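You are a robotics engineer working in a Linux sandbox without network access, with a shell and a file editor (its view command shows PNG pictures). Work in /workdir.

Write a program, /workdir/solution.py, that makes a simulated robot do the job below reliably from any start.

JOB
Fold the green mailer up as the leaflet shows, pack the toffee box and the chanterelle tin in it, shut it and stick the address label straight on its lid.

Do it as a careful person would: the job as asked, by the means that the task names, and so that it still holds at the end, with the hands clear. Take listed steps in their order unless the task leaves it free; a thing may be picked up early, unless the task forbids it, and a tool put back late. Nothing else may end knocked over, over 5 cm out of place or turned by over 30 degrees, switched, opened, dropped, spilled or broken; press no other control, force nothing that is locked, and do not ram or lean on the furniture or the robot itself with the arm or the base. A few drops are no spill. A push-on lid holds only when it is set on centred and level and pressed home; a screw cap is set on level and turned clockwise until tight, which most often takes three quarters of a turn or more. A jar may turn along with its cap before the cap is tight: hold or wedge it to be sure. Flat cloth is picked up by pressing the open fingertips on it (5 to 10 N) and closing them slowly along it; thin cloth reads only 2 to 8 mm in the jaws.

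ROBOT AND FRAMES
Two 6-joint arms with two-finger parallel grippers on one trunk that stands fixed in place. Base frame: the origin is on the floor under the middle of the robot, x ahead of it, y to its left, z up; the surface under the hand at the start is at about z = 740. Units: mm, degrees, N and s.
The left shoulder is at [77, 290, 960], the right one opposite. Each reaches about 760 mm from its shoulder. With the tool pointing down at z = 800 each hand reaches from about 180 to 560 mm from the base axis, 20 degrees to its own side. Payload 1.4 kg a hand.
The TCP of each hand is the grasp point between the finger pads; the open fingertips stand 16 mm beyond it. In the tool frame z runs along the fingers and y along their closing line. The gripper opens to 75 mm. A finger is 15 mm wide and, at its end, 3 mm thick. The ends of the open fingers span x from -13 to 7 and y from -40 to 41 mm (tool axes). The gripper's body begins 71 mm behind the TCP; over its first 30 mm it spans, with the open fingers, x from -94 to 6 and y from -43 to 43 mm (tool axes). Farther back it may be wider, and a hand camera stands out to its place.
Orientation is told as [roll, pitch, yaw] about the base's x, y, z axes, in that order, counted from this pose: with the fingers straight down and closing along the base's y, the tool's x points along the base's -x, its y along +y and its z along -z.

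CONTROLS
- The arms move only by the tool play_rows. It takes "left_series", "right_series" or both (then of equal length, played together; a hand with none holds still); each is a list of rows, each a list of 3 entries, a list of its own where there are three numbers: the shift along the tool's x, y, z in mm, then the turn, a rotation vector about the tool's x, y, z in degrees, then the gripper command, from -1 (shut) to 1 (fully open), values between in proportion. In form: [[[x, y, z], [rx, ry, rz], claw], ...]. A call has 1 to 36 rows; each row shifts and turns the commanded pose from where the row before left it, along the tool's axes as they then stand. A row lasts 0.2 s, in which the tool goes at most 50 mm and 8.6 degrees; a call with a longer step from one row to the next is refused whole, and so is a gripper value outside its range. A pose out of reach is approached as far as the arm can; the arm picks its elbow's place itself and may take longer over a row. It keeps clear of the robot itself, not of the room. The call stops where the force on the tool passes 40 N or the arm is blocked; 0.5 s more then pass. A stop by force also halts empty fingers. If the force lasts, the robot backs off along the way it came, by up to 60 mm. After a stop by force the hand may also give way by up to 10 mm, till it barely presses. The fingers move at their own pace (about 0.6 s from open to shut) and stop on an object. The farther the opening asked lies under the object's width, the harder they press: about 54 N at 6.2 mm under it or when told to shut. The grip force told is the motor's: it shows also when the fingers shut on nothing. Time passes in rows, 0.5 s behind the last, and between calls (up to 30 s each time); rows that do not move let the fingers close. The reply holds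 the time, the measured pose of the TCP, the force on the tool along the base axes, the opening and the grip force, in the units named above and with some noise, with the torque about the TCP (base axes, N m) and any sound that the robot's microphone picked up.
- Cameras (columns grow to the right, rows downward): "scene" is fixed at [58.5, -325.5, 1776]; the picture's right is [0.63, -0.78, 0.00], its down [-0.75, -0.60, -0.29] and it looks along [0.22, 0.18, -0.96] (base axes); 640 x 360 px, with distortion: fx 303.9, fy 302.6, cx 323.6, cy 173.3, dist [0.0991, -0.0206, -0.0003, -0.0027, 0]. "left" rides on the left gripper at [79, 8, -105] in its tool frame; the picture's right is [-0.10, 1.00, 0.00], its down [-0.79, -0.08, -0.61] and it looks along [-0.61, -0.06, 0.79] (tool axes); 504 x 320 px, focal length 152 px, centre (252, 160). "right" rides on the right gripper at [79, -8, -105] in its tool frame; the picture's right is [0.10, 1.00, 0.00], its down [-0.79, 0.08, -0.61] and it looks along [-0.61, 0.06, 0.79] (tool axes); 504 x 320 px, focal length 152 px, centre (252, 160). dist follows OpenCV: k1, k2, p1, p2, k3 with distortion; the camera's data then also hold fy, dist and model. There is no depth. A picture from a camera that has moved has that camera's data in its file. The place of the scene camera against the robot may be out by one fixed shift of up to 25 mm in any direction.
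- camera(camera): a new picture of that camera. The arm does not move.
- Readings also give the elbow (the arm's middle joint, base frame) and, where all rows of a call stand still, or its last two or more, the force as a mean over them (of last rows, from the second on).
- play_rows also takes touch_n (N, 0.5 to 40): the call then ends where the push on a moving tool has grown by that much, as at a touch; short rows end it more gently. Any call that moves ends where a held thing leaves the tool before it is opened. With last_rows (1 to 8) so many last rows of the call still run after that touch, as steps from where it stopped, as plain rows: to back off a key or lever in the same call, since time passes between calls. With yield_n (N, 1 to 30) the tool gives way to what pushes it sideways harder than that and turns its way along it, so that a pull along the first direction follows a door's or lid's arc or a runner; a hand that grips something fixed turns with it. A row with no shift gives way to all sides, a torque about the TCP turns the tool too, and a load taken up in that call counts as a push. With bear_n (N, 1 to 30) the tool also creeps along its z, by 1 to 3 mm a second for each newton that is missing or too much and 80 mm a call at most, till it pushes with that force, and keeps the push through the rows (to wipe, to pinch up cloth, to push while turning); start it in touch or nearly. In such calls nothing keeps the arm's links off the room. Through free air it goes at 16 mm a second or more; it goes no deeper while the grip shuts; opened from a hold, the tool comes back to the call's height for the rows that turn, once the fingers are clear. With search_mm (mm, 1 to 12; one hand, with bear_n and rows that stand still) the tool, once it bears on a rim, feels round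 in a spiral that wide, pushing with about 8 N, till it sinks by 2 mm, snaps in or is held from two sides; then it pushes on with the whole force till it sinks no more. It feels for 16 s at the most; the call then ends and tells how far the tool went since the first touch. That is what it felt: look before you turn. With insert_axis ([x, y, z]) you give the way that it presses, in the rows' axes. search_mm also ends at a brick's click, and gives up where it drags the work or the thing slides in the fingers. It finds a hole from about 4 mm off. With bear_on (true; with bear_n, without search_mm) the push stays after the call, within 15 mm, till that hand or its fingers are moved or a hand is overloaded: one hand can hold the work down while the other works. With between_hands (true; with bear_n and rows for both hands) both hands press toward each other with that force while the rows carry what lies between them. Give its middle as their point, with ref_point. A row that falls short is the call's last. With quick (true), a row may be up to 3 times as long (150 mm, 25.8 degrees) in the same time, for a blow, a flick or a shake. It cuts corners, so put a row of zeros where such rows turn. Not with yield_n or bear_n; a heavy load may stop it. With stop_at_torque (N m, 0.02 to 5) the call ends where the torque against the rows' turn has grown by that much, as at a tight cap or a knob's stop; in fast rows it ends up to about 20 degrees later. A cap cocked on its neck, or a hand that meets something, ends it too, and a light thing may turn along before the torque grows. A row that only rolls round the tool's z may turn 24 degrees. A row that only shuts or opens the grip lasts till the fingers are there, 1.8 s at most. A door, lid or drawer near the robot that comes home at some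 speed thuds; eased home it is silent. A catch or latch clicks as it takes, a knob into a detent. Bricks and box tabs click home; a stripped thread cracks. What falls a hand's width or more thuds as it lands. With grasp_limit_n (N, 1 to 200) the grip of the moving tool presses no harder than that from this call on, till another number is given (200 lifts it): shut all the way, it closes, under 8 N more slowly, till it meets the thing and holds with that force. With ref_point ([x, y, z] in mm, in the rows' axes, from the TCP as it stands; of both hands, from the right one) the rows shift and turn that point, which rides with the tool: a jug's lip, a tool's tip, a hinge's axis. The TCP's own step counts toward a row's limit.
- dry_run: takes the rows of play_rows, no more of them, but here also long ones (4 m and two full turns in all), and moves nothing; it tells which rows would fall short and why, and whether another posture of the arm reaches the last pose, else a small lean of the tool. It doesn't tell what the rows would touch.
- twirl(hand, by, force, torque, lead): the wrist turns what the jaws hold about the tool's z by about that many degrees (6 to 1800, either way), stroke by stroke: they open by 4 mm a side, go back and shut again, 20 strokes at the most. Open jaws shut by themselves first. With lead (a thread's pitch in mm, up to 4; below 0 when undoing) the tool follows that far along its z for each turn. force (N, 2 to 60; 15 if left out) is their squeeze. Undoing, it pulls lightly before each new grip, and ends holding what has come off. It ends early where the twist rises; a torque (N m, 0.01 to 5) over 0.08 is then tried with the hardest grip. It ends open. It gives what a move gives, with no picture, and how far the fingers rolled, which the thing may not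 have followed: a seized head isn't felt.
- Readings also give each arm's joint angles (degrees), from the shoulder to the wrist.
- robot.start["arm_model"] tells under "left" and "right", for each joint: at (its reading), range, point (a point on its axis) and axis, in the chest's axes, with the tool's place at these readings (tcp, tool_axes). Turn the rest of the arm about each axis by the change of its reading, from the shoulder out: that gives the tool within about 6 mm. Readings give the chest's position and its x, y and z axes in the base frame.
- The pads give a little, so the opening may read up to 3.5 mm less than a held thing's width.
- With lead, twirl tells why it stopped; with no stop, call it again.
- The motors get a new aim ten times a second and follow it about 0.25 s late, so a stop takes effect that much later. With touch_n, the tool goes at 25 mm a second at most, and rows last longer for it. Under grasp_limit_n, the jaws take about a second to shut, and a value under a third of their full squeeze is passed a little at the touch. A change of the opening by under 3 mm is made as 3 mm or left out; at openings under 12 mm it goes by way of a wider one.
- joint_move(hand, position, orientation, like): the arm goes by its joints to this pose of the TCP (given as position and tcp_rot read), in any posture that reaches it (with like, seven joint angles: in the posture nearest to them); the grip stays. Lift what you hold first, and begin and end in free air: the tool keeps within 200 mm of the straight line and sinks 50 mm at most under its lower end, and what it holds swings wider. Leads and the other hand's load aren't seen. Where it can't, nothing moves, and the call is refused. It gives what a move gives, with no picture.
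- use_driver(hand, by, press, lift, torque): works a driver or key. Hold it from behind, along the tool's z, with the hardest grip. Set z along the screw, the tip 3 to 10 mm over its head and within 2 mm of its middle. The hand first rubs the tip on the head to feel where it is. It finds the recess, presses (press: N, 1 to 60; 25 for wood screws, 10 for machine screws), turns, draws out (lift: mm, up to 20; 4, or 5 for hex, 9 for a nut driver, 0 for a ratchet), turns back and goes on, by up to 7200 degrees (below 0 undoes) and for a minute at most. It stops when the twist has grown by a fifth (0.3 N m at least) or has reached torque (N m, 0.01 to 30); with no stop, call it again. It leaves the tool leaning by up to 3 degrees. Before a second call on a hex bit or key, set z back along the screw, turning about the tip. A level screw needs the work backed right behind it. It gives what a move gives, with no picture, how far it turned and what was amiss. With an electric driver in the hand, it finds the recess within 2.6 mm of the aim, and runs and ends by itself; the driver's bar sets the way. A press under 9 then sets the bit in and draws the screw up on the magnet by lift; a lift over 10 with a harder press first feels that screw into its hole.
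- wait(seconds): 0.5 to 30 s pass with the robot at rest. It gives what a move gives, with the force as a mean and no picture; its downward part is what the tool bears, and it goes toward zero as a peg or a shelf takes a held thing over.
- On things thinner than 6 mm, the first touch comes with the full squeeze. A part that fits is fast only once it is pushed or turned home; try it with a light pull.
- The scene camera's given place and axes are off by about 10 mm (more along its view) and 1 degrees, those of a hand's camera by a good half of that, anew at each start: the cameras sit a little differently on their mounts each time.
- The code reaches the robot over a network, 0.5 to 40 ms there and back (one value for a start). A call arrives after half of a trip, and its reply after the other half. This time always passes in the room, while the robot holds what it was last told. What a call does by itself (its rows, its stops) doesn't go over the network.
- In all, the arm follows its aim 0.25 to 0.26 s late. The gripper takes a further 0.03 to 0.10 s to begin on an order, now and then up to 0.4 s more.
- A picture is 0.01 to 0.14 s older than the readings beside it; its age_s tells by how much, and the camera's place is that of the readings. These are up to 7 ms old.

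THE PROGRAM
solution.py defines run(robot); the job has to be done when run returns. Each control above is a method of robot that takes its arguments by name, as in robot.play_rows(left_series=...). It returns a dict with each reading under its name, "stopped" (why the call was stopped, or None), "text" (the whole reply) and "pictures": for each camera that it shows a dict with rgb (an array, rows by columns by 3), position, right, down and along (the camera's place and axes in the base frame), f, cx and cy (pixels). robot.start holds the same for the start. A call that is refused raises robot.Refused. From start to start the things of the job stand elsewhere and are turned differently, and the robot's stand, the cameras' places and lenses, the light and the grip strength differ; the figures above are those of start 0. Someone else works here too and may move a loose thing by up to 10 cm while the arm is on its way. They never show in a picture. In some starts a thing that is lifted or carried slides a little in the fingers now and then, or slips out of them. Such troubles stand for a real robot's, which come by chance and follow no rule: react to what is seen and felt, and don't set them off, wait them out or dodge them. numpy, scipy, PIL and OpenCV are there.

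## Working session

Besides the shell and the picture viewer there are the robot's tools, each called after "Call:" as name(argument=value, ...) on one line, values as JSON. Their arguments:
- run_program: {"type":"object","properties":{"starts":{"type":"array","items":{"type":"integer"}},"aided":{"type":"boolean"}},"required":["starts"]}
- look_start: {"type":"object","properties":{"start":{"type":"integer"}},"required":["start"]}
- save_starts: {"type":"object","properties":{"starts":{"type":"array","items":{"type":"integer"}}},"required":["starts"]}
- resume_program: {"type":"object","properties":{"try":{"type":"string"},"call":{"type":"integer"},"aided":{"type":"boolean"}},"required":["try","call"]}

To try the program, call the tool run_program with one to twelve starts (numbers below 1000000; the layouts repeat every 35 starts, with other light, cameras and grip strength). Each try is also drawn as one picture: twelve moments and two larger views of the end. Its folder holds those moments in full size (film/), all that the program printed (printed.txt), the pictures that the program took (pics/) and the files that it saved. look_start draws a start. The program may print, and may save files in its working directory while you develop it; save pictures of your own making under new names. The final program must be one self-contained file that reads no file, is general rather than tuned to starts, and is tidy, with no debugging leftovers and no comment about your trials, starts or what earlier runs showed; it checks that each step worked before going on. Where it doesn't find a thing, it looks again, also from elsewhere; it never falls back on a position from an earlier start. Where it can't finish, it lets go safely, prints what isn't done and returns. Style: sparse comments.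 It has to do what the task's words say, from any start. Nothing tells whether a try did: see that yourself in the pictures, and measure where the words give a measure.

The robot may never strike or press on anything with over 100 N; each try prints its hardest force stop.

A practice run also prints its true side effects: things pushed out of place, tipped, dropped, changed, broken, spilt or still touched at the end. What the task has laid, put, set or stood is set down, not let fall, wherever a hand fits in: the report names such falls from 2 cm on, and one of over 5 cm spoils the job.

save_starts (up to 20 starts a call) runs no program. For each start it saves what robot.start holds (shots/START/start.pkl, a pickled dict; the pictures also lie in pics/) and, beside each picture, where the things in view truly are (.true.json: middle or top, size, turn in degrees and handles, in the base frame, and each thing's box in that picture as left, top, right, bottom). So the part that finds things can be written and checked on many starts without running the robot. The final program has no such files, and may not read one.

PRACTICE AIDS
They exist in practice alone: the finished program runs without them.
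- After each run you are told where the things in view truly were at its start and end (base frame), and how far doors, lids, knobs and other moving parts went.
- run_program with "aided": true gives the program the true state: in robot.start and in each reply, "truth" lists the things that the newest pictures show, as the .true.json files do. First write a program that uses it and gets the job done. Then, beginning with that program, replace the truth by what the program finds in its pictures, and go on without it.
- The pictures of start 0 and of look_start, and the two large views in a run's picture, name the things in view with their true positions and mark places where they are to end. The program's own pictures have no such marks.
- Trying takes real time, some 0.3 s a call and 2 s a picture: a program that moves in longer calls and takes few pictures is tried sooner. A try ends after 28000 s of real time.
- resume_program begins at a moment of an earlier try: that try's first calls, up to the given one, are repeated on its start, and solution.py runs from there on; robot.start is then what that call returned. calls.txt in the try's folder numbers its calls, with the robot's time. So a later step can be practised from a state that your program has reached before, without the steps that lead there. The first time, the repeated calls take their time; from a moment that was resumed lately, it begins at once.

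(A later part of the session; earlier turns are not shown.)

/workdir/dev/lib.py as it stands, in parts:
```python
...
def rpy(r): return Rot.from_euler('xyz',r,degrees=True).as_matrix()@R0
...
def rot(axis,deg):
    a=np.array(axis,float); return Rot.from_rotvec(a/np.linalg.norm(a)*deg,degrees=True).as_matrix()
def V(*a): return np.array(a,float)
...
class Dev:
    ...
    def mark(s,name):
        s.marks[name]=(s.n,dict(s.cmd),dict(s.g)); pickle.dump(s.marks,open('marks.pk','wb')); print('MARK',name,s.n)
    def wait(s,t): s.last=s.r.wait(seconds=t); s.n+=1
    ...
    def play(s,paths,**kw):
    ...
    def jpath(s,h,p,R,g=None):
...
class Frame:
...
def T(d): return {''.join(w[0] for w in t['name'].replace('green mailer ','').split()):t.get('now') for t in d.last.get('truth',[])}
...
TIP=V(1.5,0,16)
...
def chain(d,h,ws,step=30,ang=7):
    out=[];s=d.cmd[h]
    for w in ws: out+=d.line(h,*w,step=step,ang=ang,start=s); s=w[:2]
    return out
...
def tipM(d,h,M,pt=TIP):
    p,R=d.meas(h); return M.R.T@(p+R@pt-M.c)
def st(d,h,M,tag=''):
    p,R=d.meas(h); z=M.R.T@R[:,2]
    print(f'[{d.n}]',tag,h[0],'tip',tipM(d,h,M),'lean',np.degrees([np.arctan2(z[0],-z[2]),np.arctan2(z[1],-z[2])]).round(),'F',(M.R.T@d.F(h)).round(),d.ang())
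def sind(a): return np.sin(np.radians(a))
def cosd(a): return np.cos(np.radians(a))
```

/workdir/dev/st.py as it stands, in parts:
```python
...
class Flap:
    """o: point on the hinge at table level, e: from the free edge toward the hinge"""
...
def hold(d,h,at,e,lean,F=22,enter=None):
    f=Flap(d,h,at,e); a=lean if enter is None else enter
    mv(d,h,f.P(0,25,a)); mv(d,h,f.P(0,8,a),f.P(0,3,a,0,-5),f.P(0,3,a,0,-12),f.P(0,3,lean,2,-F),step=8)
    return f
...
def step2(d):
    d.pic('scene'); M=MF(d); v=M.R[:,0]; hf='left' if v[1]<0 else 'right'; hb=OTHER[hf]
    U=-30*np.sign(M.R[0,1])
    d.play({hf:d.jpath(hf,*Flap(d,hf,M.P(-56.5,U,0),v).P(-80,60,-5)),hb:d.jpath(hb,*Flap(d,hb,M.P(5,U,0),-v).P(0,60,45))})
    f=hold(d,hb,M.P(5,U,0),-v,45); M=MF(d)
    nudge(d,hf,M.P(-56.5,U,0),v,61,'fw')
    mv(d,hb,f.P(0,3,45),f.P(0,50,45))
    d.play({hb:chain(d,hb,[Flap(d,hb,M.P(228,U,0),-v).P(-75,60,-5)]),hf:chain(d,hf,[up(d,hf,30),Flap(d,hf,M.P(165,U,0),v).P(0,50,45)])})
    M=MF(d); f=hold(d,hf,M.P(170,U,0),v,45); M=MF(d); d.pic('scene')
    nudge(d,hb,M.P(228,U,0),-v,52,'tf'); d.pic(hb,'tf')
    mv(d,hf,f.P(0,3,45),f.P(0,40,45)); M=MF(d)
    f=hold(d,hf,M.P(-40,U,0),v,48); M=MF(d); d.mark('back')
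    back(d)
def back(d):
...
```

View /tmp/a.png

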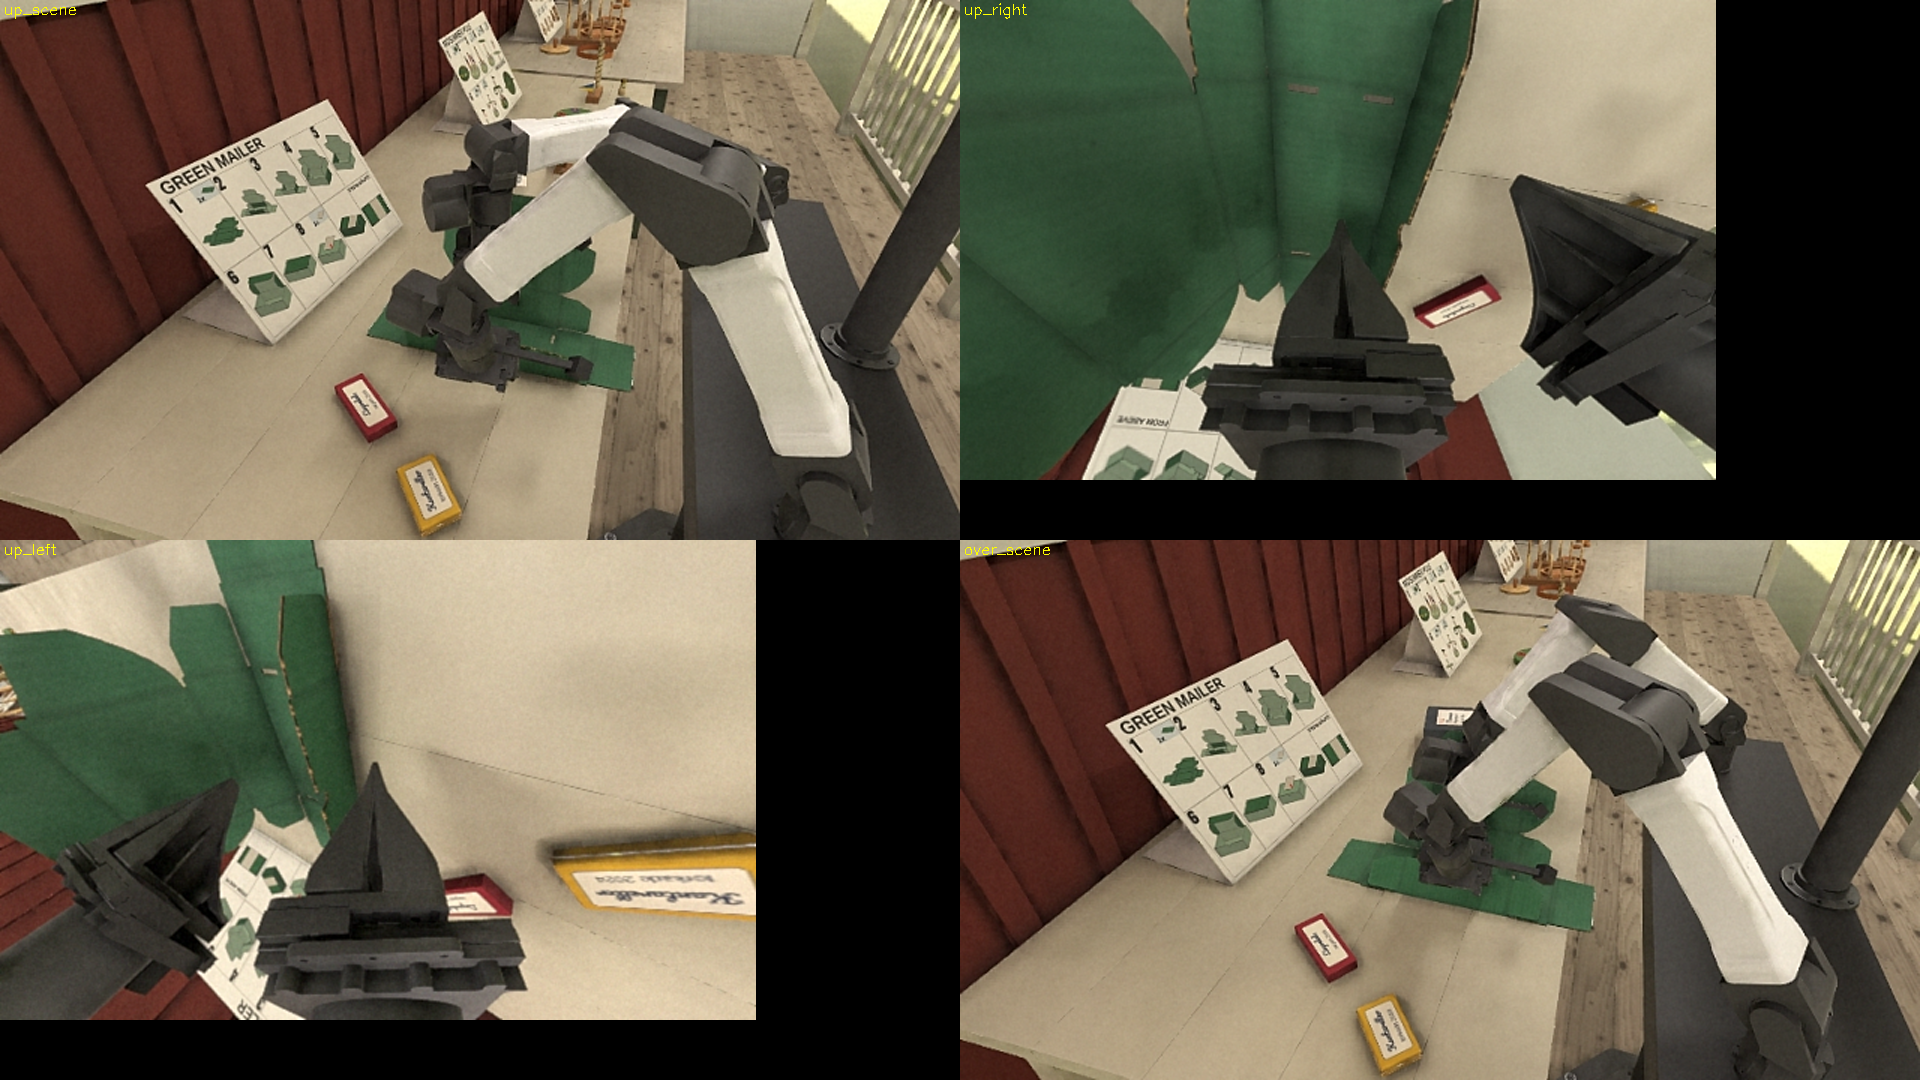

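```bash
cd /workdir; sed -i 's/for i,(v0,v1,u0,u1) in .*/for i,(v0,v1,u0,u1) in ((0,(40,300,-160,40)),(0,(-130,130,-240,-40)),(1,(40,300,-60,140)),(1,(40,300,-160,40))):/; s/s=3.5/s=3/' /tmp/rect.py; python /tmp/rect.py
```

```text
(no output)
```

View /tmp/a.png

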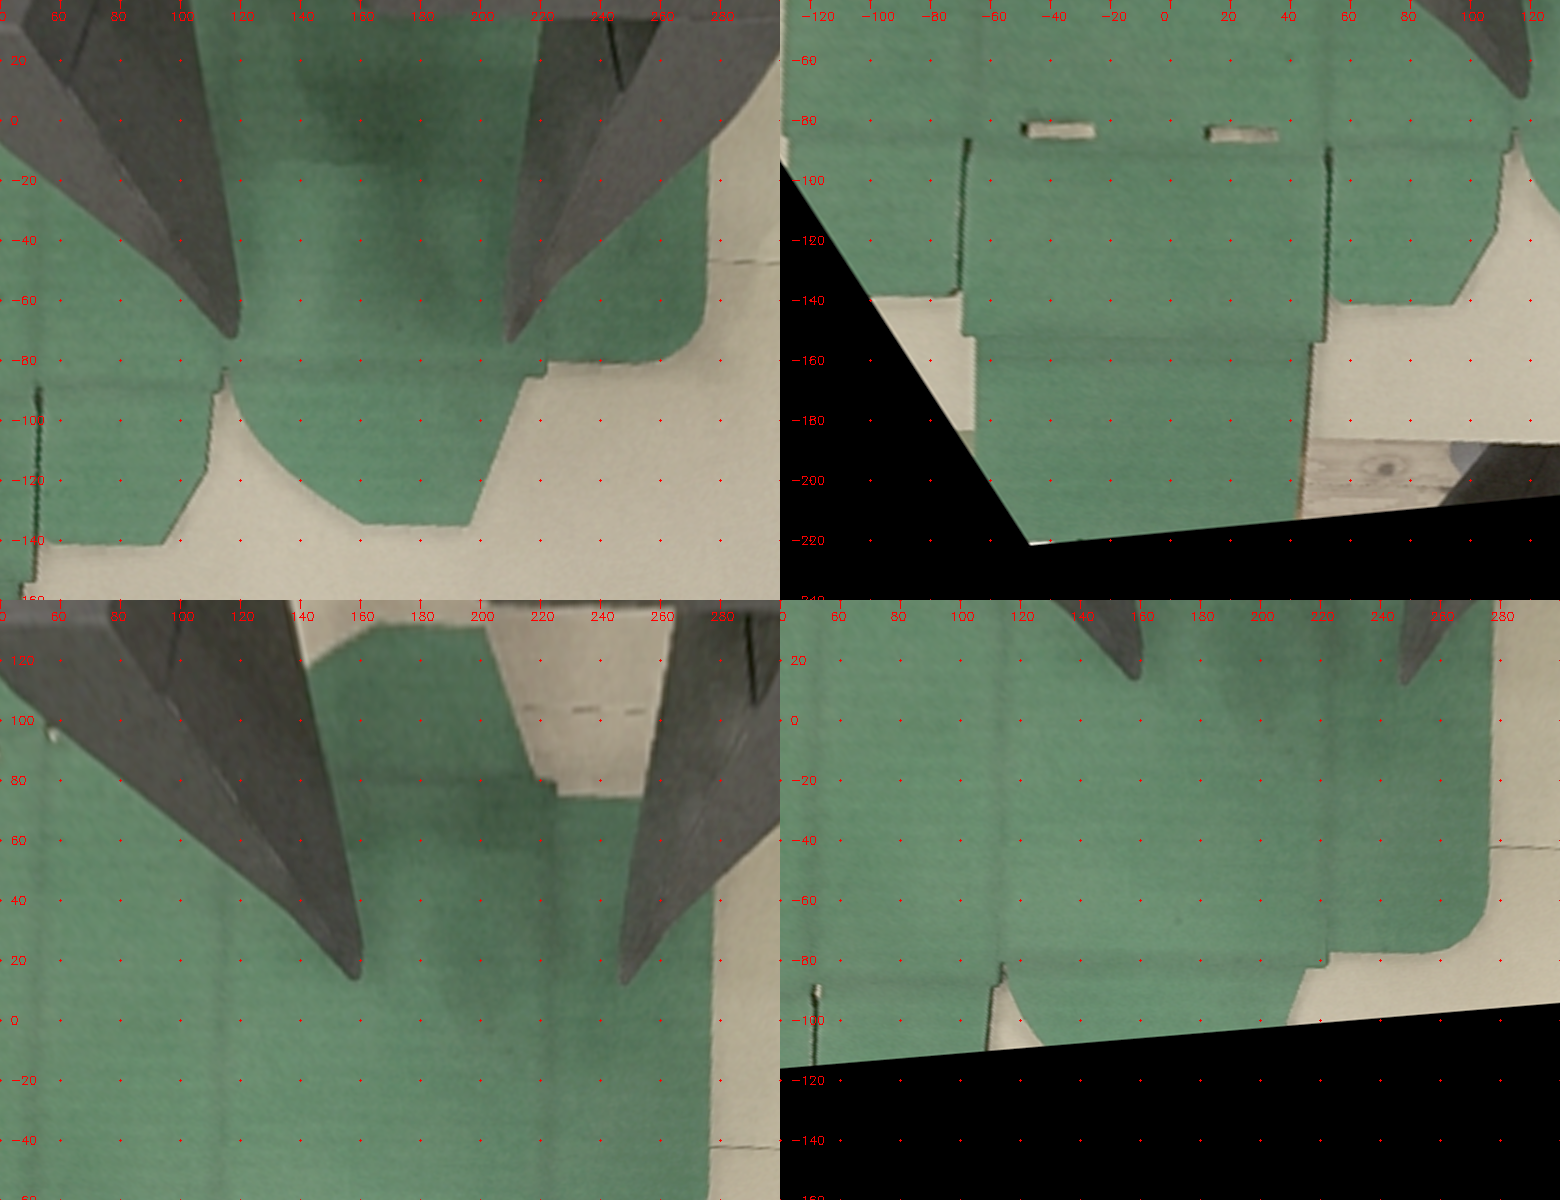

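```bash
cd /workdir
cat > dev/geo.py <<'E'
exec(open('/workdir/dev/st.py').read())
import cv2
def _P():
    P={'base':(None,None,None,[(-56.5,-93),(56.5,-93),(56.5,93),(-56.5,93)])}
    P['fw']=('base',(-56.5,0),(0,1),[(-56.5,-90),(-117.5,-90),(-117.5,90),(-56.5,90)])
    P['bw']=('base',(56.5,0),(0,-1),[(56.5,-90),(117.5,-90),(117.5,90),(56.5,90)])
    P['l']=('bw',(117.5,0),(0,-1),[(117.5,-82.5),(228,-82.5),(228,82.5),(117.5,82.5)])
    P['tf']=('l',(228,0),(0,-1),[(228,-78),(263,-78),(275,-73),(280,-61),(280,61),(275,73),(263,78),(228,78)])
    for n,s in (('l',1),('r',-1)):
        m=lambda L:[(a,s*b) for a,b in L]; ear=[(59,90),(59,140),(99,140),(114,115),(114,90)]
        P[n+'fe']=('fw',(0,s*90),(s,0),m([(-a,b) for a,b in ear])); P[n+'be']=('bw',(0,s*90),(s,0),m(ear))
        P[n+'lw']=('l',(0,s*82.5),(s,0),m([(120,83),(123,95),(130,107),(145,122),(163,132),(201,132),(218,83)]))
        P[n+'ow']=('base',(0,s*93),(s,0),m([(-57.5,93),(57.5,93),(57.5,154),(-57.5,154)]))
        P[n+'wt']=(n+'ow',(0,s*154),(s,0),m([(-53.5,154),(53.5,154),(53.5,161),(-53.5,161)]))
        P[n+'iw']=(n+'wt',(0,s*161),(s,0),m([(-53.5,161),(53.5,161),(53.5,221),(-53.5,221)]))
    return P
PAN=_P()
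def poses(a):
    X={'base':(np.eye(3),V(0,0,1.5))}
    for k,(par,o,ax,_) in PAN.items():
        if par:
            R,t=X[par]; r=rot([*ax,0],a.get(k,0)+1e-9); o=V(*o,0); X[k]=(R@r,R@(o-r@o)+t)
    return X
def _seg(a,b,s=4): a,b=V(*a),V(*b); n=int(np.linalg.norm(b-a)/s)+2; return a+(b-a)*np.linspace(0,1,n)[:,None]
def grip(gap=0):
    out={'tip':[],'fing':[],'plate':[],'cyl':[],'cam':[]}
    for z in np.arange(16,-58,-4.):
        x0=np.interp(-z,[-16,-4,15,41,53],[-3.5,-13,-30,-52,-91]); t=np.interp(-z,[-16,0,20,40,57],[2,6,11,19,28])
        for s in(1,-1):
            for y in (gap/2,gap/2+t): out['tip' if z>5 else 'fing'].append(_seg((x0,s*y,z),(7,s*y,z)))
    for z in (-62,-76,-90):
        c=[(-94,-48,z),(8,-48,z),(8,48,z),(-94,48,z)]
        out['plate']+=[_seg(c[i],c[i-1]) for i in range(4)]
    for z in range(-90,-230,-10): out['cyl'].append(np.array([(-43+30*cosd(t),30*sind(t),z) for t in range(0,360,15)]))
    out['cam']+=[_seg((0,y,-117),(80,y,-117)) for y in(-8,8)]+[V(86+i,j,-114+k)[None] for i in(-14,0,14) for j in(-22,0,22) for k in(-14,0,14)]
    return {k:np.vstack(v) for k,v in out.items()}
_G={}
def cloud(p,R,gap=0):
    g=_G.setdefault(round(gap),None) or _G.__setitem__(round(gap),grip(gap)) or _G[round(gap)]
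    return {k:v@R.T+p for k,v in g.items()}
def pdist(Q,poly):
    A=np.array(poly,float);B=np.roll(A,-1,0);E=B-A;D=Q[:,None,:2]-A
    t=np.clip((D*E).sum(2)/(E*E).sum(1),0,1); d=np.linalg.norm(D-t[...,None]*E,axis=2).min(1)
    c=E[:,0]*D[...,1]-E[:,1]*D[...,0]; ins=(c>=0).all(1)|(c<=0).all(1)
    return np.hypot(np.where(ins,0,d),Q[:,2])-1.5
def clear(M,a,p,R,gap=0,skip=(),lim=15):
    C=cloud(M.R.T@(p-M.c),M.R.T@R,gap); X=poses(a); out={}
    for part,Q in C.items():
        if part!='tip' and part!='fing' and Q[:,2].min()<lim: out[part+':table']=round(Q[:,2].min())
        for k,(Rk,t) in X.items():
            if k in skip and part in('tip','fing'): continue
            dd=pdist((Q-t)@Rk,PAN[k][3]).min()
            if dd<lim: out[part+':'+k]=round(dd)
    return out
def between(a,b,ga=0,gb=0):
    from scipy.spatial import cKDTree
    A=np.vstack(list(cloud(*a[:2],ga).values()));B=np.vstack(list(cloud(*b[:2],gb).values())); return round(cKDTree(A).query(B)[0].min())
_st=pickle.load(open('/workdir/shots/10/start.pkl','rb')); KIN={h:Kin(_st,h) for h in('left','right')}
def chk(M,a,h,at,R,gap=0,skip=(),other=None,tag='',pt=TIP):
    p=M.P(*at)-R@pt; q,m,j=KIN[h].ik(p,R)
    print(tag,h[0],V(*at).round(),'ik',round(m),'J%d'%j,clear(M,a,p,R,gap,skip),'' if other is None else f'hands {between((p,R),other,gap,other[2])}')
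    return p,R,gap
def ori(h,pitch,lean,yaw=0):
    """pitch: tip leads away from the robot; lean: tip leads toward the other hand; yaw>0: camera swings outward"""
    s=1 if h=='left' else -1
    z=V(np.tan(np.radians(pitch)),-s*np.tan(np.radians(lean)),-1); z/=np.linalg.norm(z)
    return Rot.align_vectors([z],[V(0,0,-1)])[0].as_matrix()@rpy([0,0,-s*yaw])
E
cat > /tmp/t.py <<'E'
exec(open('/workdir/dev/geo.py').read())
M=Frame((430,0),-90); a=dict(fw=83,bw=83,l=0,tf=10)
print('holder')
for pi,le,ya,at in ((0,30,90,(0,-45,3)),(0,40,90,(0,-45,3)),(10,40,90,(0,-45,3)),(30,20,0,(10,-45,3)),(30,0,0,(15,-45,3))):
    H=chk(M,a,'right',at,ori('right',pi,le,ya),70,('base',),tag=(pi,le,ya))
H=chk(M,a,'right',(0,-45,3),ori('right',0,40,90),60,('base',))
for pi,le,ya in ((30,40,0),(40,40,0),(20,50,90),(40,30,30),(30,45,60)):
  print(pi,le,ya)
  for th in (-20,0,45,90,135):
    a2=dict(a,lbe=max(th,0)); chk(M,a2,'left',(60-38*sind(th-12),90+38*cosd(th-12),30),ori('left',pi,le,ya),0,('lbe',),H,th)
E
python /tmp/t.py
```

```text
holder
(0, 30, 90) r [  0. -45.   3.] ik 60 J6 {'fing:fw': 0, 'fing:bw': 0, 'fing:l': 0, 'fing:rfe': 4, 'fing:rbe': 4, 'fing:rlw': 0, 'plate:rlw': 15} 
(0, 40, 90) r [  0. -45.   3.] ik 52 J5 {'fing:fw': 0, 'fing:bw': 0, 'fing:l': 1, 'fing:rfe': -1, 'fing:rbe': -1, 'fing:rlw': 0, 'plate:fw': 15, 'plate:bw': 15, 'plate:rfe': 14, 'plate:rbe': 14, 'plate:rlw': 15} 
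(10, 40, 90) r [  0. -45.   3.] ik 57 J5 {'fing:fw': -1, 'fing:bw': 12, 'fing:l': 12, 'fing:rfe': 4, 'fing:rbe': 10, 'fing:rlw': 11, 'plate:fw': 4, 'plate:rfe': 3} 
(30, 20, 0) r [ 10. -45.   3.] ik 59 J3 {'tip:row': 6, 'fing:rlw': 7, 'fing:row': 2, 'plate:l': 11, 'plate:rlw': 7} 
(30, 0, 0) r [ 15. -45.   3.] ik 70 J5 {'tip:row': 9, 'fing:l': 9, 'fing:rlw': 9, 'fing:row': 11, 'plate:l': 11, 'plate:rlw': 11} 
 r [  0. -45.   3.] ik 52 J5 {'fing:fw': 5, 'fing:bw': 5, 'fing:l': 5, 'fing:rfe': 4, 'fing:rbe': 4, 'fing:rlw': 5, 'plate:fw': 15, 'plate:bw': 15, 'plate:rfe': 14, 'plate:rbe': 14, 'plate:rlw': 15} 
30 40 0
-20 l [ 80. 122.  30.] ik 57 J5 {'fing:llw': 13, 'plate:llw': 1} hands 149
0 l [ 68. 127.  30.] ik 56 J5 {'plate:llw': 8} hands 154
45 l [ 39. 122.  30.] ik 57 J5 {'plate:llw': 7} hands 151
90 l [23. 98. 30.] ik 54 J3 {'fing:llw': -1, 'plate:llw': -1} hands 125
135 l [28. 69. 30.] ik 57 J3 {'fing:llw': -1, 'plate:l': 6, 'plate:llw': -1} hands 97
40 40 0
-20 l [ 80. 122.  30.] ik 59 J3 {'fing:llw': 11, 'plate:llw': 1} hands 145
0 l [ 68. 127.  30.] ik 55 J3 {'plate:llw': 8} hands 150
45 l [ 39. 122.  30.] ik 48 J3 {} hands 145
90 l [23. 98. 30.] ik 45 J3 {} hands 120
135 l [28. 69. 30.] ik 48 J3 {'fing:llw': 5, 'plate:llw': 5} hands 92
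20 50 90
-20 l [ 80. 122.  30.] ik 44 J5 {'fing:llw': 3, 'plate:llw': 4} hands 133
0 l [ 68. 127.  30.] ik 44 J5 {'fing:llw': 1, 'plate:llw': 9} hands 138
45 l [ 39. 122.  30.] ik 45 J5 {'plate:llw': 13} hands 134
90 l [23. 98. 30.] ik 47 J5 {} hands 109
135 l [28. 69. 30.] ik 49 J5 {'plate:llw': 11} hands 81
40 30 30
-20 l [ 80. 122.  30.] ik 57 J3 {'fing:l': 15, 'fing:llw': -1, 'plate:l': 4, 'plate:llw': -1} hands 109
0 l [ 68. 127.  30.] ik 54 J3 {'fing:llw': -1, 'plate:llw': 1} hands 113
45 l [ 39. 122.  30.] ik 47 J3 {'fing:llw': 9, 'plate:llw': 13} hands 107
90 l [23. 98. 30.] ik 45 J3 {'plate:llw': 14} hands 85
135 l [28. 69. 30.] ik 50 J3 {'plate:llw': 7} hands 59
30 45 60
-20 l [ 80. 122.  30.] ik 54 J5 {'fing:llw': 0, 'plate:llw': 1} hands 121
0 l [ 68. 127.  30.] ik 54 J5 {'fing:llw': 1, 'plate:llw': 5} hands 125
45 l [ 39. 122.  30.] ik 52 J3 {'fing:llw': 7, 'plate:llw': 8} hands 120
90 l [23. 98. 30.] ik 49 J3 {'plate:llw': 8} hands 97
135 l [28. 69. 30.] ik 53 J3 {'plate:l': 7, 'plate:llw': 2} hands 71
```

```bash
cd /workdir; cat > dev/s2.py <<'E'
exec(open('/workdir/dev/geo.py').read())
def nudge2(d,h,o,e,L,key,N=11,top=27,N2=None):
    f=Flap(d,h,o,e); a=-12; N2=N if N2 is None else N2
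    for rep in range(4):
        mv(d,h,f.P(-L-18,25,a),f.P(-L-7,4,a),f.P(-L-7,0,a,0,-5),f.P(-L-2,0,a,3,-5),f.P(-L-2,0,a,N,-5),step=12)
        A=lambda th,N=None:f.P(-2-L*cosd(th),L*sind(th)+2,min(a,-2-th),np.interp(L*sind(th),[6,30],[N0,N2]) if N is None else N); N0=N
        n=int(L*np.radians(top)/4)
        mv(d,h,*[A(t) for t in np.linspace(0,top,n+1)[1:]]); st(d,h,MF(d),'nudge')
        if T(d)[key]>15: d.wait(3); mv(d,h,A(18,N2*.6),A(9,N2*.3),A(4,0),f.P(-L-18,15,a),step=12); st(d,h,MF(d),'rel'); return
        mv(d,h,f.P(-L-5,25,a))
def step2(d):
    d.pic('scene'); M=MF(d); v=M.R[:,0]; hf='left' if v[1]<0 else 'right'; hb=OTHER[hf]
    U=-30*np.sign(M.R[0,1])
    d.play({hf:d.jpath(hf,*Flap(d,hf,M.P(-56.5,U,0),v).P(-80,60,-5)),hb:d.jpath(hb,*Flap(d,hb,M.P(18,U,0),-v).P(0,60,45))})
    f=hold(d,hb,M.P(18,U,0),-v,45); M=MF(d)
    nudge2(d,hf,M.P(-56.5,U,0),v,61,'fw')
    M=MF(d); b=Flap(d,hf,M.P(-56.5,U,0),v)
    mv(d,hf,b.P(-78,15,35),b.P(-68,2,35),b.P(-56,2,35),step=15); st(d,hf,M,'under')
    mv(d,hf,*[b.A(t,52,35,4) for t in (20,40,60,80,100,120,135,148)],step=15); st(d,hf,M,'over'); d.wait(8)
    mv(d,hf,b.A(120,52,35,2),b.A(95,52,35),b.A(70,55,35),b.P(-50,90,20),step=20); st(d,hf,M,'off')
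    mv(d,hb,f.P(0,3,45),f.P(-10,50,45))
    d.play({hb:chain(d,hb,[Flap(d,hb,M.P(228,U,0),-v).P(-75,60,-5)]),hf:chain(d,hf,[b.P(40,90,15)])})
    d.pic('scene'); d.mark('back'); back(d)
def back(d):
    M=MF(d); v=M.R[:,0]; hf='left' if v[1]<0 else 'right'; hb=OTHER[hf];U=-30*np.sign(M.R[0,1])
    f=hold(d,hf,M.P(-12,U,0),v,15); M=MF(d)
    nudge2(d,hb,M.P(56.5,U,0),-v,223.5,'bw',9,25,3)
    M=MF(d); b=Flap(d,hb,M.P(56.5,U,0),-v)
    mv(d,hb,b.P(-240,15,35),b.P(-230,2,35),b.P(-214,2,35),step=15); st(d,hb,M,'under')
    for th,r,lean,N in ((15,210,35,1),(30,205,45,1),(45,200,60,1),(60,185,63,1),(72,130,63,2),(78,80,58,3),(85,50,55,5),(105,50,50,7),(120,50,48,9),(135,50,45,11),(146,50,45,12)):
        mv(d,hb,b.A(th,r,lean,N),step=20)
        if th>70: st(d,hb,M,th)
    d.pic('scene','roof'); d.wait(8)
    mv(d,hb,b.A(120,50,48,4),b.A(95,50,52),b.A(70,50,58),b.P(-90,40,55),step=20); st(d,hb,M,'off')
    mv(d,hf,f.P(0,3,15),f.P(0,100,15)); d.pic('scene','back'); st(d,hf,M); d.mark('turn')
E
cat > solution.py <<'E'
exec(open('/workdir/dev/s2.py').read())
def run(robot):
    d=Dev(robot); step2(d)
E
```

```text
(no output)
```

Call:
run_program(starts=[10], aided=true)

```text
start 10: the program ran to its end; ended at 102 s after 46 calls; force stops 0; side effects: none; picture: runs/036_start10/film.png
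truly, at the start (base frame, mm): green mailer middle [448.0, 16.0, 741.0], turned -179.0 degrees; toffee box middle [595.0, 214.0, 749.0], turned -37.0 degrees; green mailer inside top [448.0, 12.0, 743.0], turned -179.0 degrees; chanterelle tin middle [458.0, 313.0, 749.0], turned -46.0 degrees; address label middle [569.0, -438.0, 815.0], turned -77.0 degrees; green mailer right back ear middle [334.0, -70.0, 741.0], turned to 0.0 degrees (shut 90.0, open 0.0); green mailer right lid wing middle [345.0, -158.0, 741.0], turned to 0.0 degrees (shut 90.0, open 0.0); green mailer right outer wall middle [324.0, 15.0, 741.0], turned to -0.0 degrees (shut 90.0, open 0.0); green mailer right wall top middle [290.0, 15.0, 741.0], turned to -0.0 degrees (shut 90.0, open 0.0); green mailer right inner wall middle [256.0, 14.0, 741.0], turned to -0.0 degrees (shut 90.0, open 0.0); green mailer back wall middle [448.0, -71.0, 741.0], turned to -0.0 degrees (shut 90.0, open 0.0); green mailer lid middle [449.0, -156.0, 741.0], turned to -0.0 degrees (shut 90.0, open 0.0); green mailer right front ear middle [332.0, 101.0, 741.0], turned to -0.0 degrees (shut 90.0, open 0.0); green mailer tuck flap middle [450.0, -238.0, 741.0], turned to -0.0 degrees (shut 90.0, open 0.0); green mailer front wall middle [447.0, 103.0, 741.0], turned to 0.0 degrees (shut 90.0, open 0.0); green mailer left lid wing middle [554.0, -156.0, 741.0], turned to 0.0 degrees (shut 90.0, open 0.0)
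truly, at the end (base frame, mm): green mailer middle [447.0, 17.0, 742.0], turned -179.0 degrees; toffee box middle [595.0, 214.0, 749.0], turned -37.0 degrees; green mailer inside top [448.0, 13.0, 743.0], turned -179.0 degrees; chanterelle tin middle [458.0, 313.0, 749.0], turned -46.0 degrees; address label middle [569.0, -438.0, 815.0], turned -77.0 degrees; green mailer lid middle [449.0, -156.0, 742.0], turned to -0.6 degrees (shut 90.0, open 0.0); green mailer back wall middle [448.0, -71.0, 742.0], turned to 0.4 degrees (shut 90.0, open 0.0); green mailer right lid wing middle [345.0, -158.0, 742.0], turned to -0.1 degrees (shut 90.0, open 0.0); green mailer front wall middle [447.0, 77.0, 772.0], turned to 83.3 degrees (shut 90.0, open 0.0); green mailer tuck flap middle [450.0, -238.0, 742.0], turned to 0.9 degrees (shut 90.0, open 0.0); green mailer right back ear middle [333.0, -70.0, 742.0], turned to 0.0 degrees (shut 90.0, open 0.0); green mailer right front ear middle [332.0, 75.0, 770.0], turned to -0.5 degrees (shut 90.0, open 0.0); green mailer left lid wing middle [554.0, -155.0, 742.0], turned to -0.1 degrees (shut 90.0, open 0.0); green mailer right outer wall middle [323.0, 15.0, 742.0], turned to 0.0 degrees (shut 90.0, open 0.0); green mailer left back ear middle [563.0, -68.0, 742.0], turned to 0.0 degrees (shut 90.0, open 0.0); green mailer right wall top middle [290.0, 15.0, 742.0], turned to -0.0 degrees (shut 90.0, open 0.0)
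truly, parts that move: green mailer right back ear turns from 90 (shut) to 0 (open) degrees: 0 at the start, 0 to 0 on the way, 0 at the end; green mailer right lid wing turns from 90 (shut) to 0 (open) degrees: 0 at the start, -0.1 to 0 on the way, -0.1 at the end; green mailer right outer wall turns from 90 (shut) to 0 (open) degrees: -0 at the start, -0 to -0 on the way, 0 at the end; green mailer right wall top turns from 90 (shut) to 0 (open) degrees: -0 at the start, -0 to -0 on the way, -0 at the end; green mailer right inner wall turns from 90 (shut) to 0 (open) degrees: -0 at the start, -0 to -0 on the way, -0 at the end; green mailer back wall turns from 90 (shut) to 0 (open) degrees: -0 at the start, -0 to 0.6 on the way, 0.4 at the end; green mailer lid turns from 90 (shut) to 0 (open) degrees: -0 at the start, -0.9 to -0 on the way, -0.6 at the end; green mailer right front ear turns from 90 (shut) to 0 (open) degrees: -0 at the start, -14 to -0 on the way, -0.5 at the end
[6] nudge l tip [-110.6  -29.7   29.2] lean [-28.   0.] F [-14.  -7.   0.] M[448, 17, 741] -179 t0 fw=25
[8] rel l tip [-136.5  -30.1   14.5] lean [-12.  -0.] F [ 2.  4. -1.] M[448, 16, 741] -179 t0 fw=7
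[9] under l tip [-115.5  -29.8    0.9] lean [34. -0.] F [-3. -4.  2.] M[448, 16, 741] -179 t0 fw=7
[10] over l tip [-17.7 -31.2  32.2] lean [35. -0.] F [-7. -1.  9.] M[448, 16, 741] -179 t0 fw=140 lfe=-8 rfe=-8
[12] off l tip [-105.1  -31.1   87.8] lean [20. -0.] F [ 1. -1. -1.] M[448, 16, 741] -179 t0 fw=84 rfe=-1
MARK back 15
[19] nudge r tip [254.  -29.   92.2] lean [25.  1.] F [ 2. -1.  0.] M[448, 17, 741] -179 t0 fw=83 l=-1 tf=1
[22] nudge r tip [253.1 -28.9  92.4] lean [25.  0.] F [ 2. -3.  0.] M[448, 17, 741] -179 t0 fw=83 l=-1 tf=1
[25] nudge r tip [253.7 -29.8  93.4] lean [25.  0.] F [ 1. -1. -0.] M[448, 17, 741] -179 t0 bw=1 fw=83 l=-1 tf=1
[28] nudge r tip [254.2 -30.3  91.9] lean [25.  0.] F [ 1. -1. -0.] M[448, 17, 741] -179 t0 fw=83 l=-1 tf=1
[30] under r tip [280.9 -29.5   1.3] lean [-33.   0.] F [10.  3.  7.] M[448, 17, 741] -179 t0 fw=83 l=-1 tf=1
[35] 72 r tip [ 98.7 -31.2 127.2] lean [-64.  -1.] F [ 1. -3.  1.] M[448, 17, 741] -179 t0 fw=83 l=-1
[36] 78 r tip [ 76.8 -33.1  82.7] lean [-59.  -1.] F [ 1. -0.  3.] M[448, 17, 741] -179 t0 fw=83 l=-1
[37] 85 r tip [ 62.4 -32.2  56. ] lean [-57.  -1.] F [ 0. -4.  2.] M[448, 17, 741] -179 t0 fw=83 l=-1
[38] 105 r tip [ 43.6 -31.   51.3] lean [-52.  -1.] F [ 1. -1. -1.] M[448, 17, 741] -179 t0 fw=83 l=-1
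[39] 120 r tip [ 31.7 -29.6  46.1] lean [-49.   0.] F [ 1. -3.  0.] M[448, 17, 741] -179 t0 fw=83 l=-1
[40] 135 r tip [ 23.9 -28.8  32.6] lean [-45.   1.] F [ 2. -5.  2.] M[448, 17, 741] -179 t0 fw=83 l=-1
[41] 146 r tip [ 21.2 -29.1  21.3] lean [-43.   1.] F [-0. -1.  2.] M[448, 17, 741] -179 t0 fw=83 l=-1
[44] off r tip [144.2 -31.1  41.5] lean [-55.  -0.] F [-1. -3.  1.] M[448, 17, 741] -179 t0 fw=83 l=-1 tf=1
[46]  l tip [-12.  -32.   98.4] lean [15. -0.] F [-0. -1. -2.] M[447, 17, 742] -179 t0 fw=83 l=-1 tf=1
MARK turn 46
```

```bash
cd /workdir; python - <<'E'
s=open('dev/s2.py').read()
s=s.replace("""    f=hold(d,hf,M.P(-12,U,0),v,15); M=MF(d)
    nudge2(d,hb,M.P(56.5,U,0),-v,223.5,'bw',9,25,3)
""","""    f=hold(d,hf,M.P(170,U,0),v,45); M=MF(d)
    nudge2(d,hb,M.P(228,U,0),-v,52,'tf')
    mv(d,hf,f.P(0,3,45),f.P(0,40,45),f.P(-150,60,15)); M=MF(d)
    f=hold(d,hf,M.P(-12,U,0),v,15); M=MF(d)
""")
open('dev/s2.py','w').write(s)
E
cat > solution.py <<'E'
exec(open('/workdir/dev/s2.py').read())
def run(robot):
    d=Dev(robot,(36,'back')); back(d)
E
```

```text
(no output)
```

Call:
resume_program(try="036_start10", call=15, aided=true)

```text
start 10: the program ran to its end; ended at 84 s after 26 calls; force stops 0; side effects: none; picture: runs/037_start10/film.png
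truly, at the start (base frame, mm): green mailer middle [448.0, 16.0, 741.0], turned -179.0 degrees; toffee box middle [595.0, 214.0, 749.0], turned -37.0 degrees; green mailer inside top [448.0, 12.0, 743.0], turned -179.0 degrees; chanterelle tin middle [458.0, 313.0, 749.0], turned -46.0 degrees; address label middle [569.0, -438.0, 815.0], turned -77.0 degrees; green mailer right back ear middle [334.0, -70.0, 741.0], turned to 0.0 degrees (shut 90.0, open 0.0); green mailer right lid wing middle [345.0, -158.0, 741.0], turned to 0.0 degrees (shut 90.0, open 0.0); green mailer right outer wall middle [324.0, 15.0, 741.0], turned to -0.0 degrees (shut 90.0, open 0.0); green mailer right wall top middle [290.0, 15.0, 741.0], turned to -0.0 degrees (shut 90.0, open 0.0); green mailer right inner wall middle [256.0, 14.0, 741.0], turned to -0.0 degrees (shut 90.0, open 0.0); green mailer back wall middle [448.0, -71.0, 741.0], turned to -0.0 degrees (shut 90.0, open 0.0); green mailer lid middle [449.0, -156.0, 741.0], turned to -0.0 degrees (shut 90.0, open 0.0); green mailer right front ear middle [332.0, 101.0, 741.0], turned to -0.0 degrees (shut 90.0, open 0.0); green mailer tuck flap middle [450.0, -238.0, 741.0], turned to -0.0 degrees (shut 90.0, open 0.0); green mailer front wall middle [447.0, 103.0, 741.0], turned to 0.0 degrees (shut 90.0, open 0.0); green mailer left lid wing middle [554.0, -156.0, 741.0], turned to 0.0 degrees (shut 90.0, open 0.0)
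truly, at the end (base frame, mm): green mailer middle [448.0, 17.0, 741.0], turned -179.0 degrees; toffee box middle [595.0, 214.0, 749.0], turned -37.0 degrees; green mailer inside top [448.0, 13.0, 743.0], turned -179.0 degrees; chanterelle tin middle [458.0, 313.0, 749.0], turned -46.0 degrees; address label middle [569.0, -438.0, 815.0], turned -77.0 degrees; green mailer lid middle [449.0, -86.0, 844.0], turned to -26.6 degrees (shut 90.0, open 0.0); green mailer front wall middle [447.0, 77.0, 772.0], turned to 83.4 degrees (shut 90.0, open 0.0); green mailer back wall middle [448.0, -46.0, 772.0], turned to 78.4 degrees (shut 90.0, open 0.0); green mailer right lid wing middle [344.0, -87.0, 845.0], turned to 0.2 degrees (shut 90.0, open 0.0); green mailer tuck flap middle [449.0, -133.0, 911.0], turned to 9.5 degrees (shut 90.0, open 0.0); green mailer right front ear middle [332.0, 76.0, 770.0], turned to -0.5 degrees (shut 90.0, open 0.0); green mailer right back ear middle [334.0, -47.0, 770.0], turned to -1.5 degrees (shut 90.0, open 0.0); green mailer right outer wall middle [324.0, 16.0, 742.0], turned to 0.0 degrees (shut 90.0, open 0.0); green mailer left lid wing middle [553.0, -85.0, 845.0], turned to 0.1 degrees (shut 90.0, open 0.0); green mailer right wall top middle [290.0, 15.0, 742.0], turned to -0.0 degrees (shut 90.0, open 0.0); green mailer left front ear middle [562.0, 78.0, 770.0], turned to -0.5 degrees (shut 90.0, open 0.0)
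truly, parts that move: green mailer right back ear turns from 90 (shut) to 0 (open) degrees: 0 at the start, -15.1 to 0.1 on the way, -1.5 at the end; green mailer right lid wing turns from 90 (shut) to 0 (open) degrees: 0 at the start, 0 to 0.2 on the way, 0.2 at the end; green mailer right outer wall turns from 90 (shut) to 0 (open) degrees: -0 at the start, -0 to -0 on the way, 0 at the end; green mailer right wall top turns from 90 (shut) to 0 (open) degrees: -0 at the start, -0 to -0 on the way, -0 at the end; green mailer right inner wall turns from 90 (shut) to 0 (open) degrees: -0 at the start, -0 to -0 on the way, -0 at the end; green mailer back wall turns from 90 (shut) to 0 (open) degrees: -0 at the start, -0 to 142.1 on the way, 78.4 at the end; green mailer lid turns from 90 (shut) to 0 (open) degrees: -0 at the start, -51.9 to 25.7 on the way, -26.6 at the end; green mailer right front ear turns from 90 (shut) to 0 (open) degrees: -0 at the start, -14 to -0 on the way, -0.5 at the end
[19] nudge r tip [272.  -28.1  24.8] lean [28.  0.] F [11. -6.  2.] M[448, 17, 742] -179 t0 fw=83 tf=29
[21] rel r tip [299.4 -30.   15.6] lean [12. -0.] F [-1.  2. -2.] M[448, 17, 742] -179 t0 fw=83 tf=11
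[25] under r tip [277.7 -30.9   2.3] lean [-34.   0.] F [8. 4. 4.] M[448, 17, 741] -179 t0 fw=83 tf=11
[30] 72 r tip [100.9 -30.1 126.3] lean [-63.  -0.] F [ 1. -4.  0.] M[448, 17, 741] -179 t0 bw=57 fw=83 l=26 tf=13
[31] 78 r tip [ 77.4 -30.4  78.8] lean [-58.  -0.] F [ 3. -1.  2.] M[448, 17, 741] -179 t0 bw=71 fw=83 l=17 tf=13
[32] 85 r tip [ 57.8 -30.3  64.6] lean [-59.  -1.] F [ 3. -1.  3.] M[448, 17, 741] -179 t0 bw=90 fw=83 l=12 tf=13
[33] 105 r tip [ 39.3 -30.1  62.4] lean [-54.  -1.] F [4. 1. 4.] M[448, 17, 741] -179 t0 bw=106 fw=83 l=-5 tf=10
[34] 120 r tip [ 27.5 -30.2  56.7] lean [-51.  -0.] F [ 7. -3.  9.] M[448, 17, 741] -179 t0 bw=118 fw=83 l=-21 tf=8
[35] 135 r tip [ 15.3 -30.1  47. ] lean [-48.  -0.] F [ 4. -4. 10.] M[448, 17, 741] -179 t0 bw=134 fw=83 l=-41 tf=7
[36] 146 r tip [  9.8 -30.5  41.2] lean [-48.  -1.] F [ 6.  2. 13.] M[448, 17, 741] -179 t0 bw=141 fw=83 lbe=-11 l=-50 rbe=-11 tf=7
[39] off r tip [146.3 -29.4  41.8] lean [-55.   0.] F [-1. -2.  1.] M[448, 17, 741] -179 t0 bw=78 fw=83 l=-27 rbe=-2 tf=10
[41]  l tip [-10.4 -31.5  97.7] lean [15. -0.] F [ 3.  6. -1.] M[448, 17, 741] -179 t0 bw=78 fw=83 l=-27 rbe=-2 tf=10
MARK turn 41
```

```bash
cd /workdir
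cat > /tmp/t.py <<'E'
exec(open('/workdir/dev/geo.py').read())
M=Frame((430,-40),-90); a=dict(fw=90,bw=80,l=-27,tf=10)
H=chk(M,a,'right',(-56.5,-40,22),ori('right',0,30,90),3,('fw',))
for pi,le,ya in ((30,40,0),(20,45,0),(10,45,0)):
  print(pi,le,ya)
  for th in (-20,0,45,90,135):
    a2=dict(a,lbe=max(th,0)); chk(M,a2,'left',(62-38*sind(th-12),90+38*cosd(th-12),30),ori('left',pi,le,ya),0,('lbe',),H,th)
for pi,le,ya in ((30,40,0),(15,30,0)):
  print('front',pi,le,ya)
  for th in (-20,0,45,90,135):
    a2=dict(a,lbe=80,lfe=max(th,0)); chk(M,a2,'left',(-56.5+38*sind(th-12),90+38*cosd(th-12),30),ori('left',pi,le,ya),0,('lfe',),H,th)
E
python /tmp/t.py
```

```text
 r [-56. -40.  22.] ik 58 J3 {} 
30 40 0
-20 l [ 82. 122.  30.] ik 60 J5 {'fing:llw': 12} hands 136
0 l [ 70. 127.  30.] ik 60 J5 {} hands 137
45 l [ 41. 122.  30.] ik 60 J3 {} hands 128
90 l [25. 98. 30.] ik 57 J3 {} hands 103
135 l [30. 69. 30.] ik 61 J3 {'fing:llw': 11} hands 76
20 45 0
-20 l [ 82. 122.  30.] ik 49 J5 {'plate:llw': 14} hands 151
0 l [ 70. 127.  30.] ik 49 J5 {} hands 151
45 l [ 41. 122.  30.] ik 50 J5 {} hands 139
90 l [25. 98. 30.] ik 52 J5 {'fing:llw': 12} hands 115
135 l [30. 69. 30.] ik 54 J5 {'fing:bw': 12, 'fing:l': 15, 'fing:llw': -1, 'plate:llw': -1} hands 87
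10 45 0
-20 l [ 82. 122.  30.] ik 46 J5 {'plate:llw': 12} hands 158
0 l [ 70. 127.  30.] ik 46 J5 {} hands 157
45 l [ 41. 122.  30.] ik 46 J5 {'plate:llw': 14} hands 143
90 l [25. 98. 30.] ik 48 J5 {'fing:llw': -1, 'plate:llw': 2} hands 117
135 l [30. 69. 30.] ik 49 J5 {'fing:bw': 7, 'fing:l': 9, 'fing:llw': -1, 'plate:l': 12, 'plate:llw': -1} hands 90
front 30 40 0
-20 l [-77. 122.  30.] ik 30 J3 {} hands 129
0 l [-64. 127.  30.] ik 32 J3 {} hands 133
45 l [-36. 122.  30.] ik 40 J3 {} hands 126
90 l [-19.  98.  30.] ik 46 J3 {} hands 103
135 l [-25.  69.  30.] ik 47 J3 {'fing:fw': 7} hands 75
front 15 30 0
-20 l [-77. 122.  30.] ik 45 J3 {} hands 115
0 l [-64. 127.  30.] ik 48 J3 {} hands 120
45 l [-36. 122.  30.] ik 56 J3 {} hands 114
90 l [-19.  98.  30.] ik 62 J3 {} hands 91
135 l [-25.  69.  30.] ik 64 J3 {} hands 62
```

```bash
cd /workdir; cat > dev/s3.py <<'E'
exec(open('/workdir/dev/s2.py').read())
SG={'left':1,'right':-1}
def gp(gap): return gap/37.5-1
def PM(d,h,M,at,o,F=(0,0,0),g=-1):
    """at and F in the mailer frame with u toward the hand's own side"""
    m=V(1,SG[h],1); return W(d,h,M.P(*(V(*at)*m)),M.R@ori(h,*o),M.R@(V(*F)*m),g)
def tm(d,h,M,tag=''):
    print(f'[{d.n}]',tag,h[0],'tip',(tipM(d,h,M)*V(1,SG[h],1)).round(),'F',(M.R.T@d.F(h)*V(1,SG[h],1)).round(),'gap',d.last[h+'_finger_gap'],d.ang())
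def pinch(d,h,M,v=-61):
    o=(0,30,90)
    d.play({h:d.jpath(h,*PM(d,h,M,(v,75,85),o,g=gp(36)))})
    mv(d,h,PM(d,h,M,(v,40,22),o,g=gp(36)),step=15); mv(d,h,PM(d,h,M,(v,40,22),o)); 
    mv(d,h,PM(d,h,M,(-56.5,40,22),o,(0,0,-5))); tm(d,h,M,'pinch')
def turn(d):
    M=MF(d); h='right'; o='left'
    d.jgo(o,V(330,300,900),rpy([0,-20,-20]))
    mv(d,h,up(d,h,60)); p,R,g=PM(d,h,M,(-61,75,130),(0,30,90),g=gp(36))
    mv(d,h,(V(300,-170,930),rpy([0,-40,10]),-1),(p,R,g))
    pinch(d,h,M)
    ws=[]
    for t in np.linspace(0,1,7)[1:]:
        N=Frame(M.c[:2]*(1-t)+V(430,-50)*t,-180+90*t); ws.append(PM(d,h,N,(-56.5,40,22),(0,30,90),(0,0,-3)))
    mv(d,h,*ws,step=15,ang=5); mv(d,h,PM(d,h,N,(-56.5,40,22),(0,30,90),(0,0,-8))); d.pic('scene','p2'); tm(d,h,MF(d),'turned'); d.mark('ears')
def ears(d,h):
    M=MF(d); o=(30,40,0)
    for v0,s in((60,-1),(-56.5,1)):
        A=lambda th,N=0,r=36:PM(d,h,M,(v0+s*r*sind(th-12),90+r*cosd(th-12),30),o,(s*N*cosd(th),-N*sind(th),0))
        a=(v0-s*22,150,45)
        d.play({h:d.jpath(h,*PM(d,h,M,(v0-s*22,175,75),o))})
        mv(d,h,PM(d,h,M,a,o),A(-20),step=15); tm(d,h,M,'start')
        for k in ((0,15,30,45),(60,75,90),(105,120,135)):
            mv(d,h,*[A(t,2.5) for t in k],step=15); tm(d,h,M,k[-1])
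        d.pic('scene',f'ear{h}{s}'); d.wait(5)
        mv(d,h,A(110,1),A(90,0,42),A(70,0,52),PM(d,h,M,(0,150,60),o),step=15); tm(d,h,M,'off')
    d.pic('scene','ears'); d.mark('side'+h)
E
cat > solution.py <<'E'
exec(open('/workdir/dev/s3.py').read())
def run(robot):
    d=Dev(robot,(37,'turn')); turn(d); ears(d,'left')
E
```

```text
(no output)
```

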